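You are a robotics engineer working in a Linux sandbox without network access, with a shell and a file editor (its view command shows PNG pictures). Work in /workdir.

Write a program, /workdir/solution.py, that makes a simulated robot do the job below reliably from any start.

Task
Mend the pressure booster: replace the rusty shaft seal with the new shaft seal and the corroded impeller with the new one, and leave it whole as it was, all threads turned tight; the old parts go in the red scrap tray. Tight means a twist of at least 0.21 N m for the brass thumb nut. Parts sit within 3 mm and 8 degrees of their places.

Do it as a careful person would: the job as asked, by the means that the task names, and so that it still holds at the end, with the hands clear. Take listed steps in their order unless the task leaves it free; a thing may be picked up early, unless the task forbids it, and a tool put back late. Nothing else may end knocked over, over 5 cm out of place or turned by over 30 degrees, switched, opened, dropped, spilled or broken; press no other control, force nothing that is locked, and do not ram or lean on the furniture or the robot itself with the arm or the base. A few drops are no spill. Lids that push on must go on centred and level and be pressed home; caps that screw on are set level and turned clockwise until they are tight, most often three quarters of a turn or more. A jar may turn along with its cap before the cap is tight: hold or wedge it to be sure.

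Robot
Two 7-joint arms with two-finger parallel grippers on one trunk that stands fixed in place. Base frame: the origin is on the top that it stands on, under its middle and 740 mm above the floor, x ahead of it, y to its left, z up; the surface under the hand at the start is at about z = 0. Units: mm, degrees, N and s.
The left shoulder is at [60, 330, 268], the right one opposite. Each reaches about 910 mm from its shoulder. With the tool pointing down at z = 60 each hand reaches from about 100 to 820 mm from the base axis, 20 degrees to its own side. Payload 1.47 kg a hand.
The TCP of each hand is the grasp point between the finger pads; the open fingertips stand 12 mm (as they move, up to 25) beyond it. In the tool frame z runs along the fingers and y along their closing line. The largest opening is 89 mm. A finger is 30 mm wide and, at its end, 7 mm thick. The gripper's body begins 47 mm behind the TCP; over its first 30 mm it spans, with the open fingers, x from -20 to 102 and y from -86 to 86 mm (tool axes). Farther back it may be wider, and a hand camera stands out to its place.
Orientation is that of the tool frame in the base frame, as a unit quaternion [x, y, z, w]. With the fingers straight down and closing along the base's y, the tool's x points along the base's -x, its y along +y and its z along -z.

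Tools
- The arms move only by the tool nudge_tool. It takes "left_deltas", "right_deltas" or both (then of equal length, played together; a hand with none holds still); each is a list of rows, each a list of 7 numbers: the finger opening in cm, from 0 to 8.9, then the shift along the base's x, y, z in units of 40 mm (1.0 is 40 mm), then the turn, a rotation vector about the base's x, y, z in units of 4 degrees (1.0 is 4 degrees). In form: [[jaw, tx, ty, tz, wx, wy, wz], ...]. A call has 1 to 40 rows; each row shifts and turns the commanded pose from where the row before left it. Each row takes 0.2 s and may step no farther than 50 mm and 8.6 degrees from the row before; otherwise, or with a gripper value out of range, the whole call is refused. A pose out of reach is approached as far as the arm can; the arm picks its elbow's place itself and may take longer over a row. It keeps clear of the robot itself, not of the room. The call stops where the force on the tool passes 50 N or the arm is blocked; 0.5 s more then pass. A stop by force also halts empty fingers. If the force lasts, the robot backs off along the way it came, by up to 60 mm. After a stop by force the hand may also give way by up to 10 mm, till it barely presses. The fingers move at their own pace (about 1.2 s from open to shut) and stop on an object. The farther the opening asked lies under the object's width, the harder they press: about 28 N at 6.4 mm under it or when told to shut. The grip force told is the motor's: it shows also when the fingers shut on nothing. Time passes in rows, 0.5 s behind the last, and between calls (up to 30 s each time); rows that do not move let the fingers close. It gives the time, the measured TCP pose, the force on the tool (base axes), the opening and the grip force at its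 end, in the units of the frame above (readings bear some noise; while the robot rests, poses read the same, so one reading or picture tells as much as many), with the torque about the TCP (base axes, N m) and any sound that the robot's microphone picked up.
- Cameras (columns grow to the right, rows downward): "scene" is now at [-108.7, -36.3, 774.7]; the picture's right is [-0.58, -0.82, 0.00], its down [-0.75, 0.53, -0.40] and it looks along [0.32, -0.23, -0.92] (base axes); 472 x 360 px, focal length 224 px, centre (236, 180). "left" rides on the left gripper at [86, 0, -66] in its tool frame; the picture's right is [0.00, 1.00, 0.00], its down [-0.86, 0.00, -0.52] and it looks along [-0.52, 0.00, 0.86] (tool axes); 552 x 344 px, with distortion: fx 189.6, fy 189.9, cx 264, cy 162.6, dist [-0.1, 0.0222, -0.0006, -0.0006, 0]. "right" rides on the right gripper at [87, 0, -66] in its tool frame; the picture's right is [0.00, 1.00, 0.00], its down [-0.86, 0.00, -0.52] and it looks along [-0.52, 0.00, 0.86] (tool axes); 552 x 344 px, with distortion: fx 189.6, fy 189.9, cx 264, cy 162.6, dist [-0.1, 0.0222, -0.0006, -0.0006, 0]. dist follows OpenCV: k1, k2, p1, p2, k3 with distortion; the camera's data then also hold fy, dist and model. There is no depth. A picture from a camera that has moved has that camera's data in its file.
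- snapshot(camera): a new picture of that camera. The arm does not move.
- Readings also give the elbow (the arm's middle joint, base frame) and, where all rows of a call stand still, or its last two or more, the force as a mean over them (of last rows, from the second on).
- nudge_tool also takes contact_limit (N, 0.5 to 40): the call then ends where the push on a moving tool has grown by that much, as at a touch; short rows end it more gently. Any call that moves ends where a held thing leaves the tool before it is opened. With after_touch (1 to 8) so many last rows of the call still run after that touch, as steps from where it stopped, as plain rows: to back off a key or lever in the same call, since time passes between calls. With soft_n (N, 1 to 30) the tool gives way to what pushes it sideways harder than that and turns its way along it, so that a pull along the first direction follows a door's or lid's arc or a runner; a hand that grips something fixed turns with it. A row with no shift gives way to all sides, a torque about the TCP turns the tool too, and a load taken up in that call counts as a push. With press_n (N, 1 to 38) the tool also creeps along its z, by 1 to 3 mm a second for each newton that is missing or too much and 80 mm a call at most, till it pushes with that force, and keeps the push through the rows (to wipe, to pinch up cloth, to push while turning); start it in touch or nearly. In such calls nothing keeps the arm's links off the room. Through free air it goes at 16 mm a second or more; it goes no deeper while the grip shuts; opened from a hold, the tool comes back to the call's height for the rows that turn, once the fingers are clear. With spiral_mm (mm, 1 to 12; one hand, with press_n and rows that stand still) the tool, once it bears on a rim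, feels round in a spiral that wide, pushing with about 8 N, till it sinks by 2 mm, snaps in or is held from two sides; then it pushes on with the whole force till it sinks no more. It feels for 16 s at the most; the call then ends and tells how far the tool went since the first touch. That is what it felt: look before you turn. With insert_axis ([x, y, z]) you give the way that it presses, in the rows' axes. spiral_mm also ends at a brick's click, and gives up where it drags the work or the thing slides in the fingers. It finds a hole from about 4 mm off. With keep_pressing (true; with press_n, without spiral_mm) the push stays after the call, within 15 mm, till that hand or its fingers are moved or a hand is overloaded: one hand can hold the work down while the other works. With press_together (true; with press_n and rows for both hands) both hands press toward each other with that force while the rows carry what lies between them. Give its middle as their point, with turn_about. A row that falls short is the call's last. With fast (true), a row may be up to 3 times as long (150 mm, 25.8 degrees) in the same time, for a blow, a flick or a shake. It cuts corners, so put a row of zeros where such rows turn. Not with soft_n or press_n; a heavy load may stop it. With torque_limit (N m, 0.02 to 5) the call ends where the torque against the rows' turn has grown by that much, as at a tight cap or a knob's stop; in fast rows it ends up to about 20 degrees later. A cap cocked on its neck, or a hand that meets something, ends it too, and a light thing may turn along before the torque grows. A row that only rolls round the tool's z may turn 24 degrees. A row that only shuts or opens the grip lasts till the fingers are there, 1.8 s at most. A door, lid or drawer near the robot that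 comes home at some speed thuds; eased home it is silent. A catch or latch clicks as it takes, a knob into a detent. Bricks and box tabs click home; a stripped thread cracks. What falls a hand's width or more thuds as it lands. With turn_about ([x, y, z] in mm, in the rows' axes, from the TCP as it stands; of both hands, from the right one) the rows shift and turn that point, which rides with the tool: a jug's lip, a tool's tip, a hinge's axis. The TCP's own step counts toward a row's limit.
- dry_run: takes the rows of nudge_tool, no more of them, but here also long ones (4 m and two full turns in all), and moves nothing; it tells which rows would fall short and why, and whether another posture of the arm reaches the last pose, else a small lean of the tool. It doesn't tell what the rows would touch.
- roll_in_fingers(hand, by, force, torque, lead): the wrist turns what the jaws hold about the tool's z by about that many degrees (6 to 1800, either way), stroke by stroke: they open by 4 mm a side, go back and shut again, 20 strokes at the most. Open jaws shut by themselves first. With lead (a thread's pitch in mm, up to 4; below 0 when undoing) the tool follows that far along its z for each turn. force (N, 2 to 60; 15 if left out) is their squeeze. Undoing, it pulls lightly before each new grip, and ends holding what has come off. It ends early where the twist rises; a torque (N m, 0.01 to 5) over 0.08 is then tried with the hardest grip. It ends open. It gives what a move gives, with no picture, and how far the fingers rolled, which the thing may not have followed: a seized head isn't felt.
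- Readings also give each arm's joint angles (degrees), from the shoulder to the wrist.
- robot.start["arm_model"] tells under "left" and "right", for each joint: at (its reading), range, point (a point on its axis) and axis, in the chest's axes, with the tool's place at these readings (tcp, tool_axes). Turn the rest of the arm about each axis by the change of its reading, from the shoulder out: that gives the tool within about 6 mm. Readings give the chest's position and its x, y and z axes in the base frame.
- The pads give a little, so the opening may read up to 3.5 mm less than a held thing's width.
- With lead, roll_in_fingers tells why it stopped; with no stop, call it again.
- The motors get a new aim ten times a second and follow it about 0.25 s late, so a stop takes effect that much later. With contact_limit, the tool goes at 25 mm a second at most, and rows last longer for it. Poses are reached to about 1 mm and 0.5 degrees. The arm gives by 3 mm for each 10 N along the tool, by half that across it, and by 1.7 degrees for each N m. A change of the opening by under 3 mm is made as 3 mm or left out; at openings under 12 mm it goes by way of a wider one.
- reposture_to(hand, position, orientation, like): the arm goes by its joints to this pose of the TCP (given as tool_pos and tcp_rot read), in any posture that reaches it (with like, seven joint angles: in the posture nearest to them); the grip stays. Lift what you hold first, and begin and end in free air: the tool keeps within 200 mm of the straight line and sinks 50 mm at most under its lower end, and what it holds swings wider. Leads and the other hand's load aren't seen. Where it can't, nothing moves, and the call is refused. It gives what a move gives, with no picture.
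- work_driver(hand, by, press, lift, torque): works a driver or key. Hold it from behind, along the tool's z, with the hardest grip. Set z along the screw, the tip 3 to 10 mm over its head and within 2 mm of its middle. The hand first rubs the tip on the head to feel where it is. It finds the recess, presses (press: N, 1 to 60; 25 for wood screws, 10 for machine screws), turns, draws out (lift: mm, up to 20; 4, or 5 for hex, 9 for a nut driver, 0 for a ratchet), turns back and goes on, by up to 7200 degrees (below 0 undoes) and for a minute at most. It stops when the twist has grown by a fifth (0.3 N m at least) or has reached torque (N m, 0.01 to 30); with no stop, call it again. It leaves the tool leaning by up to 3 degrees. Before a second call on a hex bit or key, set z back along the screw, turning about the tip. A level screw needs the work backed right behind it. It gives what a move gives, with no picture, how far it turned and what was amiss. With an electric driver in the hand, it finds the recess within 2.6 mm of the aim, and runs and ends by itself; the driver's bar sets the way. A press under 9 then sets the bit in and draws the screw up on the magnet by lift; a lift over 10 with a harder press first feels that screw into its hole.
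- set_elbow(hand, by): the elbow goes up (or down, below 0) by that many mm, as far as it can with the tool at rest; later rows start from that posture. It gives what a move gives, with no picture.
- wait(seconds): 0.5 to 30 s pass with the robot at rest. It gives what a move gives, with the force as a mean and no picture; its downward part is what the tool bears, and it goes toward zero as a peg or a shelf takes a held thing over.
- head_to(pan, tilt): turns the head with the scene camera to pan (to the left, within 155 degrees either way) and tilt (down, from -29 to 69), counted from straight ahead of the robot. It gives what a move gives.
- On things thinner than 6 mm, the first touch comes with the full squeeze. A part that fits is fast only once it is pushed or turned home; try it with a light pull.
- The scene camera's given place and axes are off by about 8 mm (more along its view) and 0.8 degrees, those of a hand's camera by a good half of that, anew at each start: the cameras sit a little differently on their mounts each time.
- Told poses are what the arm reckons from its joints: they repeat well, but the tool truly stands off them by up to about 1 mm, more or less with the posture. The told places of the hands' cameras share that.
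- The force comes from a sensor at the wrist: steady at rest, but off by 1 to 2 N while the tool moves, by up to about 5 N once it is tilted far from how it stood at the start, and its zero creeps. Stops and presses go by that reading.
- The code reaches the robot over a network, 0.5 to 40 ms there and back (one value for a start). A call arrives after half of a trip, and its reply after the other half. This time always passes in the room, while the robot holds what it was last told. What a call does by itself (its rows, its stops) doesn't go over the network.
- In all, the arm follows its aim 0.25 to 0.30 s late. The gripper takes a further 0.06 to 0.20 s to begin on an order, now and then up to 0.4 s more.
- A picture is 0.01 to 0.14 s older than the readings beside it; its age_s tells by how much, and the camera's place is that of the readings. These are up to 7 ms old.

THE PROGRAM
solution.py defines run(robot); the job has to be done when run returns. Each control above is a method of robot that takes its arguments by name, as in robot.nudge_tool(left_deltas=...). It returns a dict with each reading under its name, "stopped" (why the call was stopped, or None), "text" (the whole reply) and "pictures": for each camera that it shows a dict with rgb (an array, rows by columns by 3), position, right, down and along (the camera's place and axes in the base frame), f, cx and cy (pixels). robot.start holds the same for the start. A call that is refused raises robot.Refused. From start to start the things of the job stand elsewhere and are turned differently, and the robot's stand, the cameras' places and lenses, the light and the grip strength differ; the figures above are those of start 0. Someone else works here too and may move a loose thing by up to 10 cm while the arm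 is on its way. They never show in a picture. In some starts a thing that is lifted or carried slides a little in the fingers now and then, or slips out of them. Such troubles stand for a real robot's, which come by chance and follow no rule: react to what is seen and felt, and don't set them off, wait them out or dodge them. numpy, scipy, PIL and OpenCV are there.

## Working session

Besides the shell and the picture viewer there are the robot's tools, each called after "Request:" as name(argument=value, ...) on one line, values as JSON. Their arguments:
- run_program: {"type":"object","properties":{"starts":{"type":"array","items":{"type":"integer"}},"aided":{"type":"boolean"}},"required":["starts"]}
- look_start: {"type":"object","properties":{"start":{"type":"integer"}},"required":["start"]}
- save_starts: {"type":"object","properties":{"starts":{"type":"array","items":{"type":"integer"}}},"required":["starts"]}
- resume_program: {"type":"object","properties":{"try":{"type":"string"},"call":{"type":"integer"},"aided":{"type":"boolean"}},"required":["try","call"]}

Start 0 reads:
t: 0.0
left_tool_pos: [318.5, -34.2, 417.7]
left_tcp_rot: [-0.001, 1.0, 0.001, 0.0]
left_force: [0.0, 0.1, 0.0]
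left_torque: [-0.01, 0.01, 0.0]
left_finger_gap: 88.7
left_gripper_force: 0.0
left_joint angles: [71.6, -3.6, -16.1, 89.5, -1.0, 94.1, -124.4]
left_elbow: [84.0, 303.8, 563.9]
right_tool_pos: [331.9, -495.9, 424.3]
right_tcp_rot: [0.0, 1.0, 0.0, -0.001]
right_force: [0.2, -0.2, 0.0]
right_torque: [0.03, 0.03, 0.0]
right_finger_gap: 88.7
right_gripper_force: 0.2
right_joint angles: [-55.1, -28.9, 15.7, 110.2, 7.6, 97.8, 139.8]
right_elbow: [16.0, -242.0, 549.1]
chest position: [-0.0, 0.1, 268.0]
chest axes: [[1.0, 0.0004, 0.0], [-0.0004, 1.0, 0.0], [0.0, 0.0, 1.0]]
head pan, tilt: [-35.3, 66.7]
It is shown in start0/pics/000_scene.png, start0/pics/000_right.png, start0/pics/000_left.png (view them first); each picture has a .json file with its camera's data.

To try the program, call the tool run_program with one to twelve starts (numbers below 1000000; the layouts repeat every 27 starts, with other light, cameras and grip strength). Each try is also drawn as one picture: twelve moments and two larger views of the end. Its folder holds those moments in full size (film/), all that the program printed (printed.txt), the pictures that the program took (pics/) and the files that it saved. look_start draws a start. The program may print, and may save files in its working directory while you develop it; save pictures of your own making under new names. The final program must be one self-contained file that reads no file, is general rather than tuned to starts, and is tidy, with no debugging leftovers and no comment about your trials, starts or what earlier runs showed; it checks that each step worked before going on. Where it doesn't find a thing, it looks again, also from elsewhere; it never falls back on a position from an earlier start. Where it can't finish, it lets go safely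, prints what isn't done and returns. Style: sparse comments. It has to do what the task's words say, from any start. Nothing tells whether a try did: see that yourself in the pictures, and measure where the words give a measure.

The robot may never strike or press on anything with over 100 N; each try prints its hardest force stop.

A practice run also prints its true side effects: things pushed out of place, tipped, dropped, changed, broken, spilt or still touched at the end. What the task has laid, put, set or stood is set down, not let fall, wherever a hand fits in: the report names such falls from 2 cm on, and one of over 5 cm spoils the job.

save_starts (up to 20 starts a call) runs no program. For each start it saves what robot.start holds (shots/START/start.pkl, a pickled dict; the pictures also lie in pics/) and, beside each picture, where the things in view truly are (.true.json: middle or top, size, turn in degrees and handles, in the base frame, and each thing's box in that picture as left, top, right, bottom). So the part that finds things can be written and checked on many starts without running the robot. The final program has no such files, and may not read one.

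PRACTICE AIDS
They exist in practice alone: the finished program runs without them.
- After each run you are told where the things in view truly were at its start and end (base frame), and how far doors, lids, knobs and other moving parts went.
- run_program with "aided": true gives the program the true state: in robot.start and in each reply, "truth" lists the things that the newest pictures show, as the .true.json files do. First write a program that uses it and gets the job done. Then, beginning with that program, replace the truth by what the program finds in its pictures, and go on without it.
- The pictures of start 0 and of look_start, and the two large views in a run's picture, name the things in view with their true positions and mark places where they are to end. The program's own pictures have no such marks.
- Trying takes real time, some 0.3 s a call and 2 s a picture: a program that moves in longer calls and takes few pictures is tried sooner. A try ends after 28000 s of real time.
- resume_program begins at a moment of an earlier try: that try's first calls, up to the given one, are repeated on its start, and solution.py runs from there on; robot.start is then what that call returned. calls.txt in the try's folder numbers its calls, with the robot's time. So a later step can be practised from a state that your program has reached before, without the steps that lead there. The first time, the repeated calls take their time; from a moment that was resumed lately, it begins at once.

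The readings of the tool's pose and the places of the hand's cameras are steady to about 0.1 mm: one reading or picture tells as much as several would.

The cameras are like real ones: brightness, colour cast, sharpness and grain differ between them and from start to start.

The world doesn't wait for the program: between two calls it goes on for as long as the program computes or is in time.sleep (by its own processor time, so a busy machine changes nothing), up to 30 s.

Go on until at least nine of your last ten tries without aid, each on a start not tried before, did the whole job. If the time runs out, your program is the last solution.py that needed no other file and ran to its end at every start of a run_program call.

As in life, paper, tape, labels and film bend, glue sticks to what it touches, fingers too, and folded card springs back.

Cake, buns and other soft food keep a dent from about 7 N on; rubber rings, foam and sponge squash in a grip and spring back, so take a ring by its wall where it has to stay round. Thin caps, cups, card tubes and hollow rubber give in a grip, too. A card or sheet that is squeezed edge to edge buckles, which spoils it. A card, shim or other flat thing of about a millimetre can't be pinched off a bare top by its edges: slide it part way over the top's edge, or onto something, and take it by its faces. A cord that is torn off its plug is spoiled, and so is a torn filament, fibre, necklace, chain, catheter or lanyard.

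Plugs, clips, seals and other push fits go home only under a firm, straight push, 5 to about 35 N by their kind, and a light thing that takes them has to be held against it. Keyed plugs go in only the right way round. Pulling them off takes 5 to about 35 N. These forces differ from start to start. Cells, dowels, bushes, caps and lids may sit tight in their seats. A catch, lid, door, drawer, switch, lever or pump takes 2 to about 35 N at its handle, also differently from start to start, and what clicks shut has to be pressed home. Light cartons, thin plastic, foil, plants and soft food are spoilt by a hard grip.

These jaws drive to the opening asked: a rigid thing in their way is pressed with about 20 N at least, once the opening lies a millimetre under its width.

```bash
cd /workdir; ls -laR . | head -50; cat start0/pics/*.json; nproc; free -g; python3 -V; pip list 2>/dev/null | head -80
```

```text
.:
total 16
drwxr-xr-x  4 agent agent 4096 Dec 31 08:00 .
drwxr-xr-x 22 root  root  4096 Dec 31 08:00 ..
drwxr-xr-x  2 agent agent 4096 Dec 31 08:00 pics
drwxr-xr-x  3 agent agent 4096 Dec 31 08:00 start0

./pics:
total 8
drwxr-xr-x 2 agent agent 4096 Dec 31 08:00 .
drwxr-xr-x 4 agent agent 4096 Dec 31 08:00 ..

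./start0:
total 12
drwxr-xr-x 3 agent agent 4096 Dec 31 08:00 .
drwxr-xr-x 4 agent agent 4096 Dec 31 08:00 ..
drwxr-xr-x 2 agent agent 4096 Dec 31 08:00 pics

./start0/pics:
total 776
drwxr-xr-x 2 agent agent   4096 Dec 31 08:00 .
drwxr-xr-x 3 agent agent   4096 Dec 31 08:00 ..
-rw-r--r-- 1 agent agent    269 Jan  1  1970 000_left.json
-rw-r--r-- 1 agent agent 294708 Jan  1  1970 000_left.png
-rw-r--r-- 1 agent agent    271 Jan  1  1970 000_right.json
-rw-r--r-- 1 agent agent 242730 Jan  1  1970 000_right.png
-rw-r--r-- 1 agent agent    197 Jan  1  1970 000_scene.json
-rw-r--r-- 1 agent agent 232822 Jan  1  1970 000_scene.png
{"position": [231.5, -35.2, 483.5], "right": [-0.0041, 1.0, 0.0011], "down": [0.8556, 0.0029, 0.5176], "along": [0.5176, 0.0031, -0.8556], "f": 189.6, "cx": 264.0, "cy": 162.6, "fy": 189.9, "dist": [-0.1, 0.0222, -0.0006, -0.0006, 0], "model": "radial", "age_s": 0.043}{"position": [245.5, -495.2, 489.5], "right": [-0.0016, 1.0, -0.0005], "down": [0.8558, 0.0017, 0.5174], "along": [0.5174, 0.0003, -0.8558], "f": 189.6, "cx": 264.0, "cy": 162.6, "fy": 189.9, "dist": [-0.1, 0.0222, -0.0006, -0.0006, 0], "model": "radial", "age_s": 0.027}{"position": [-108.7, -36.3, 774.7], "right": [-0.5771, -0.8167, 0.0], "down": [-0.7498, 0.5299, -0.3963], "along": [0.3236, -0.2287, -0.9181], "f": 224.0, "cx": 236.0, "cy": 180.0, "age_s": 0.049}2
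               total        used        free      shared  buff/cache   available
Mem:               3           0           3           0           0           3
Swap:              0           0           0
Python 3.13.15
```

View /workdir/start0/pics/000_scene.png

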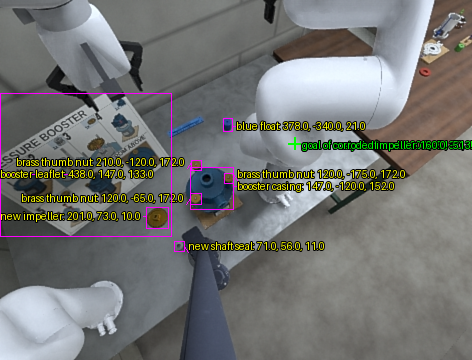

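View /workdir/start0/pics/000_right.png

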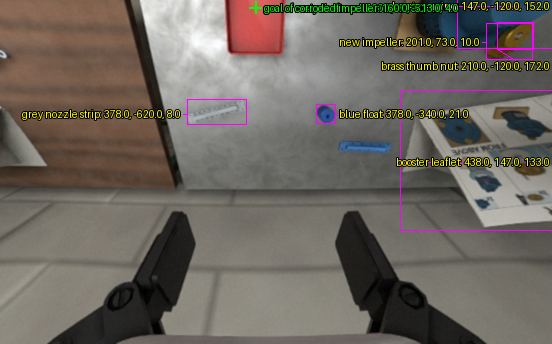

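View /workdir/start0/pics/000_left.png

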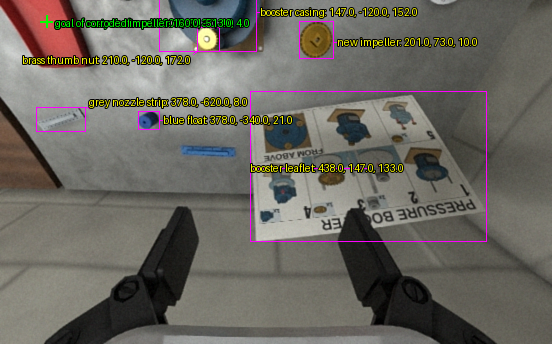

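Request:
save_starts(starts=[0,1,2,3,4,5,6,7,8,9,10,11,12,13,14,15,16,17,18,19])

```text
shots/0: start.pkl, pics/000_scene.true.json, pics/000_right.true.json, pics/000_left.true.json
shots/1: start.pkl, pics/000_scene.true.json, pics/000_right.true.json, pics/000_left.true.json
shots/2: start.pkl, pics/000_scene.true.json, pics/000_right.true.json, pics/000_left.true.json
shots/3: start.pkl, pics/000_scene.true.json, pics/000_right.true.json, pics/000_left.true.json
shots/4: start.pkl, pics/000_scene.true.json, pics/000_right.true.json, pics/000_left.true.json
shots/5: start.pkl, pics/000_scene.true.json, pics/000_right.true.json, pics/000_left.true.json
shots/6: start.pkl, pics/000_scene.true.json, pics/000_right.true.json, pics/000_left.true.json
shots/7: start.pkl, pics/000_scene.true.json, pics/000_right.true.json, pics/000_left.true.json
shots/8: start.pkl, pics/000_scene.true.json, pics/000_right.true.json, pics/000_left.true.json
shots/9: start.pkl, pics/000_scene.true.json, pics/000_right.true.json, pics/000_left.true.json
shots/10: start.pkl, pics/000_scene.true.json, pics/000_right.true.json, pics/000_left.true.json
shots/11: start.pkl, pics/000_scene.true.json, pics/000_right.true.json, pics/000_left.true.json
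shots/12: start.pkl, pics/000_scene.true.json, pics/000_right.true.json, pics/000_left.true.json
shots/13: start.pkl, pics/000_scene.true.json, pics/000_right.true.json, pics/000_left.true.json
shots/14: start.pkl, pics/000_scene.true.json, pics/000_right.true.json, pics/000_left.true.json
shots/15: start.pkl, pics/000_scene.true.json, pics/000_right.true.json, pics/000_left.true.json
shots/16: start.pkl, pics/000_scene.true.json, pics/000_right.true.json, pics/000_left.true.json
shots/17: start.pkl, pics/000_scene.true.json, pics/000_right.true.json, pics/000_left.true.json
shots/18: start.pkl, pics/000_scene.true.json, pics/000_right.true.json, pics/000_left.true.json
shots/19: start.pkl, pics/000_scene.true.json, pics/000_right.true.json, pics/000_left.true.json
```

Request:
save_starts(starts=[20,21,22,23,24,25,26])

```text
shots/20: start.pkl, pics/000_scene.true.json, pics/000_right.true.json, pics/000_left.true.json
shots/21: start.pkl, pics/000_scene.true.json, pics/000_right.true.json, pics/000_left.true.json
shots/22: start.pkl, pics/000_scene.true.json, pics/000_right.true.json, pics/000_left.true.json
shots/23: start.pkl, pics/000_scene.true.json, pics/000_right.true.json, pics/000_left.true.json
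shots/24: start.pkl, pics/000_scene.true.json, pics/000_right.true.json, pics/000_left.true.json
shots/25: start.pkl, pics/000_scene.true.json, pics/000_right.true.json, pics/000_left.true.json
shots/26: start.pkl, pics/000_scene.true.json, pics/000_right.true.json, pics/000_left.true.json
```

```bash
cd /workdir; ls shots/0/pics; cat shots/0/pics/000_scene.true.json; echo; cat shots/0/pics/000_left.true.json; echo;  cat shots/0/pics/000_right.true.json; echo; python3 -c "
import pickle
d=pickle.load(open('shots/0/start.pkl','rb'))
for k,v in d.items():
    if k=='pictures':
        for c,p in v.items():
            print(c,{a:(b.shape if a=='rgb' else b) for a,b in p.items()})
    else: print(k,repr(v))
import cv2,scipy,numpy; print(cv2.__version__,scipy.__version__,numpy.__version__)
"
```

```text
000_left.json
000_left.png
000_left.true.json
000_right.json
000_right.png
000_right.true.json
000_scene.json
000_scene.png
000_scene.true.json
{"time_s": 0.0, "things": [{"name": "new shaft seal", "centre": [71.0, 56.0, 11.0], "size": [28.0, 27.0, 22.0], "yaw": 44.0, "tilt": 0, "foot_top_z": [0.0, 22.0], "box": [174, 241, 184, 251]}, {"name": "new impeller", "centre": [201.0, 73.0, 10.0], "size": [72.0, 72.0, 20.0], "yaw": 143.0, "tilt": 0, "foot_top_z": [0.0, 20.0], "box": [146, 207, 168, 228]}, {"name": "booster casing", "centre": [147.0, -120.0, 152.0], "size": [133.0, 150.0, 80.0], "yaw": -90.0, "tilt": 0, "foot_top_z": [112.0, 192.0], "box": [190, 167, 233, 209]}, {"name": "brass thumb nut", "centre": [210.0, -120.0, 172.0], "size": [28.0, 28.0, 15.0], "yaw": -90.0, "tilt": 0, "foot_top_z": [164.0, 179.0], "box": [191, 160, 201, 170]}, {"name": "brass thumb nut", "centre": [120.0, -65.0, 172.0], "size": [28.0, 28.0, 15.0], "yaw": -90.0, "tilt": 0, "foot_top_z": [164.0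, 179.0], "box": [190, 193, 201, 204]}, {"name": "brass thumb nut", "centre": [120.0, -175.0, 172.0], "size": [28.0, 28.0, 15.0], "yaw": -90.0, "tilt": 0, "foot_top_z": [164.0, 179.0], "box": [224, 173, 233, 183]}, {"name": "pump scrap", "top": [160.0, -513.0, 4.0], "size": [114.0, 164.0], "yaw": -91.0}, {"name": "booster leaflet", "centre": [438.0, 147.0, 133.0], "size": [420.0, 193.0, 265.0], "yaw": -81.0, "tilt": 0, "foot_top_z": [0.0, 265.0], "box": [0, 93, 171, 236]}, {"name": "blue float", "centre": [378.0, -340.0, 21.0], "size": [36.0, 36.0, 42.0], "yaw": -79.0, "tilt": 0, "foot_top_z": [0.0, 42.0], "box": [223, 118, 232, 131]}, {"name": "grey nozzle strip", "centre": [378.0, -620.0, 8.0], "size": [156.0, 28.0, 15.0], "yaw": -76.0, "tilt": 0, "foot_top_z": [0.0, 15.0]}]}
{"time_s": 0.0, "things": [{"name": "new shaft seal", "centre": [71.0, 56.0, 11.0], "size": [28.0, 27.0, 22.0], "yaw": 44.0, "tilt": 0, "foot_top_z": [0.0, 22.0]}, {"name": "new impeller", "centre": [201.0, 73.0, 10.0], "size": [72.0, 72.0, 20.0], "yaw": 143.0, "tilt": 0, "foot_top_z": [0.0, 20.0], "box": [299, 21, 333, 58]}, {"name": "booster casing", "centre": [147.0, -120.0, 152.0], "size": [133.0, 150.0, 80.0], "yaw": -90.0, "tilt": 0, "foot_top_z": [112.0, 192.0], "box": [159, -26, 256, 51]}, {"name": "brass thumb nut", "centre": [210.0, -120.0, 172.0], "size": [28.0, 28.0, 15.0], "yaw": -90.0, "tilt": 0, "foot_top_z": [164.0, 179.0], "box": [197, 27, 219, 51]}, {"name": "brass thumb nut", "centre": [120.0, -65.0, 172.0], "size": [28.0, 28.0, 15.0], "yaw": -90.0, "tilt": 0, "foot_top_z": [164.0, 179.0]}, {"name": "brass thumb nut", "centre": [120.0, -175.0, 172.0], "size": [28.0, 28.0, 15.0], "yaw": -90.0, "tilt": 0, "foot_top_z": [164.0, 179.0]}, {"name": "pump scrap", "top": [160.0, -513.0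, 4.0], "size": [114.0, 164.0], "yaw": -91.0}, {"name": "booster leaflet", "centre": [438.0, 147.0, 133.0], "size": [420.0, 193.0, 265.0], "yaw": -81.0, "tilt": 0, "foot_top_z": [0.0, 265.0], "box": [250, 91, 486, 241]}, {"name": "blue float", "centre": [378.0, -340.0, 21.0], "size": [36.0, 36.0, 42.0], "yaw": -79.0, "tilt": 0, "foot_top_z": [0.0, 42.0], "box": [138, 111, 159, 129]}, {"name": "grey nozzle strip", "centre": [378.0, -620.0, 8.0], "size": [156.0, 28.0, 15.0], "yaw": -76.0, "tilt": 0, "foot_top_z": [0.0, 15.0], "box": [36, 107, 85, 131]}]}
{"time_s": 0.0, "things": [{"name": "new shaft seal", "centre": [71.0, 56.0, 11.0], "size": [28.0, 27.0, 22.0], "yaw": 44.0, "tilt": 0, "foot_top_z": [0.0, 22.0]}, {"name": "new impeller", "centre": [201.0, 73.0, 10.0], "size": [72.0, 72.0, 20.0], "yaw": 143.0, "tilt": 0, "foot_top_z": [0.0, 20.0], "box": [486, 23, 532, 59]}, {"name": "booster casing", "centre": [147.0, -120.0, 152.0], "size": [133.0, 150.0, 80.0], "yaw": -90.0, "tilt": 0, "foot_top_z": [112.0, 192.0], "box": [457, -37, 580, 48]}, {"name": "brass thumb nut", "centre": [210.0, -120.0, 172.0], "size": [28.0, 28.0, 15.0], "yaw": -90.0, "tilt": 0, "foot_top_z": [164.0, 179.0], "box": [497, 22, 533, 49]}, {"name": "brass thumb nut", "centre": [120.0, -65.0, 172.0], "size": [28.0, 28.0, 15.0], "yaw": -90.0, "tilt": 0, "foot_top_z": [164.0, 179.0]}, {"name": "brass thumb nut", "centre": [120.0, -175.0, 172.0], "size": [28.0, 28.0, 15.0], "yaw": -90.0, "tilt": 0, "foot_top_z": [164.0, 179.0]}, {"name": "pump scrap", "top": [160.0, -513.0, 4.0], "size": [114.0, 164.0], "yaw": -91.0}, {"name": "booster leaflet", "centre": [438.0, 147.0, 133.0], "size": [420.0, 193.0, 265.0], "yaw": -81.0, "tilt": 0, "foot_top_z": [0.0, 265.0], "box": [400, 90, 559, 230]}, {"name": "blue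 float", "centre": [378.0, -340.0, 21.0], "size": [36.0, 36.0, 42.0], "yaw": -79.0, "tilt": 0, "foot_top_z": [0.0, 42.0], "box": [316, 104, 335, 123]}, {"name": "grey nozzle strip", "centre": [378.0, -620.0, 8.0], "size": [156.0, 28.0, 15.0], "yaw": -76.0, "tilt": 0, "foot_top_z": [0.0, 15.0], "box": [187, 99, 246, 124]}]}
stopped None
text 't: 0.0\nleft_tool_pos: [318.5, -34.2, 417.7]\nleft_tcp_rot: [-0.001, 1.0, 0.001, 0.0]\nleft_force: [0.0, 0.1, 0.0]\nleft_torque: [-0.01, 0.01, 0.0]\nleft_finger_gap: 88.7\nleft_gripper_force: 0.0\nleft_joint angles: [71.6, -3.6, -16.1, 89.5, -1.0, 94.1, -124.4]\nleft_elbow: [84.0, 303.8, 563.9]\nright_tool_pos: [331.9, -495.9, 424.3]\nright_tcp_rot: [0.0, 1.0, 0.0, -0.001]\nright_force: [0.2, -0.2, 0.0]\nright_torque: [0.03, 0.03, 0.0]\nright_finger_gap: 88.7\nright_gripper_force: 0.2\nright_joint angles: [-55.1, -28.9, 15.7, 110.2, 7.6, 97.8, 139.8]\nright_elbow: [16.0, -242.0, 549.1]\nchest position: [-0.0, 0.1, 268.0]\nchest axes: [[1.0, 0.0004, 0.0], [-0.0004, 1.0, 0.0], [0.0, 0.0, 1.0]]\nhead pan, tilt: [-35.3, 66.7]'
t 0.0
left_tool_pos [318.5, -34.2, 417.7]
left_tcp_rot [-0.001, 1.0, 0.001, 0.0]
left_force [0.0, 0.1, 0.0]
left_torque [-0.01, 0.01, 0.0]
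left_finger_gap 88.7
left_gripper_force 0.0
left_joint angles [71.6, -3.6, -16.1, 89.5, -1.0, 94.1, -124.4]
left_elbow [84.0, 303.8, 563.9]
right_tool_pos [331.9, -495.9, 424.3]
right_tcp_rot [0.0, 1.0, 0.0, -0.001]
right_force [0.2, -0.2, 0.0]
right_torque [0.03, 0.03, 0.0]
right_finger_gap 88.7
right_gripper_force 0.2
right_joint angles [-55.1, -28.9, 15.7, 110.2, 7.6, 97.8, 139.8]
right_elbow [16.0, -242.0, 549.1]
chest position [-0.0, 0.1, 268.0]
chest axes [[1.0, 0.0004, 0.0], [-0.0004, 1.0, 0.0], [0.0, 0.0, 1.0]]
head pan, tilt [-35.3, 66.7]
scene {'position': array([-108.7,  -36.3,  774.7]), 'right': array([-0.5771, -0.8167,  0.    ]), 'down': array([-0.7498,  0.5299, -0.3963]), 'along': array([ 0.3236, -0.2287, -0.9181]), 'f': 224.0, 'cx': 236.0, 'cy': 180.0, 'age_s': 0.049, 'rgb': (360, 472, 3)}
right {'position': array([ 245.5, -495.2,  489.5]), 'right': array([-1.6e-03,  1.0e+00, -5.0e-04]), 'down': array([0.8558, 0.0017, 0.5174]), 'along': array([ 5.174e-01,  3.000e-04, -8.558e-01]), 'f': 189.6, 'cx': 264.0, 'cy': 162.6, 'fy': 189.9, 'dist': array([-0.1   ,  0.0222, -0.0006, -0.0006,  0.    ]), 'model': 'radial', 'age_s': 0.027, 'rgb': (344, 552, 3)}
left {'position': array([231.5, -35.2, 483.5]), 'right': array([-0.0041,  1.    ,  0.0011]), 'down': array([0.8556, 0.0029, 0.5176]), 'along': array([ 0.5176,  0.0031, -0.8556]), 'f': 189.6, 'cx': 264.0, 'cy': 162.6, 'fy': 189.9, 'dist': array([-0.1   ,  0.0222, -0.0006, -0.0006,  0.    ]), 'model': 'radial', 'age_s': 0.043, 'rgb': (344, 552, 3)}
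arm_model {'left': {'at': [71.63, -3.57, -16.12, 89.47, -1.01, 94.07, -124.43], 'range': [[-175.0, 175.0], [-116.0, 118.0], [-175.0, 175.0], [-3.0, 181.0], [-175.0, 175.0], [-95.0, 178.0], [-175.0, 175.0]], 'point': [[60.0, 330.0, 0.0], [60.0, 330.0, 0.0], [54.2, 347.3, 292.5], [83.9, 304.1, 295.6], [275.7, 27.8, 396.5], [275.7, 27.8, 396.5], [318.7, -34.6, 299.4]], 'axis': [[0.0, 0.0, -1.0], [0.949, 0.3151, 0.0], [0.0196, -0.0591, -0.9981], [0.8244, 0.5657, -0.0173], [-0.5654, 0.8219, -0.069], [0.8238, 0.5668, 0.0004], [0.0008, -0.0018, 1.0]], 'slides': [False, False, False, False, False, False, False], 'tcp': [318.6, -34.3, 149.6], 'tool_axes': [[-1.0, -0.0018, 0.0008], [-0.0018, 1.0, 0.0018], [-0.0008, 0.0018, -1.0]]}, 'right': {'at': [-55.08, -28.86, 15.72, 110.17, 7.56, 97.78, 139.82], 'range': [[-175.0, 175.0], [-116.0, 118.0], [-175.0, 175.0], [-3.0, 181.0], [-175.0, 175.0], [-95.0, 178.0], [-175.0, 175.0]], 'point': [[60.0, -330.0, 0.0], [60.0, -330.0, 0.0], [-21.0, -214.0, 256.6], [16.0, -242.2, 281.0], [273.9, -446.8, 403.1], [273.9, -446.8, 403.1], [331.9, -495.9, 306.0]], 'axis': [[0.0, 0.0, 1.0], [0.82, 0.5724, 0.0], [-0.2763, 0.3958, 0.8758], [0.6535, 0.7455, -0.1308], [0.7567, -0.6398, 0.1342], [0.6457, 0.7636, -0.0004], [-0.0011, 0.0004, -1.0]], 'slides': [False, False, False, False, False, False, False], 'tcp': [331.7, -495.8, 156.2], 'tool_axes': [[-1.0, 0.0006, 0.0011], [0.0006, 1.0, 0.0004], [-0.0011, 0.0004, -1.0]]}}
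4.12.0 1.16.1 2.3.5
```

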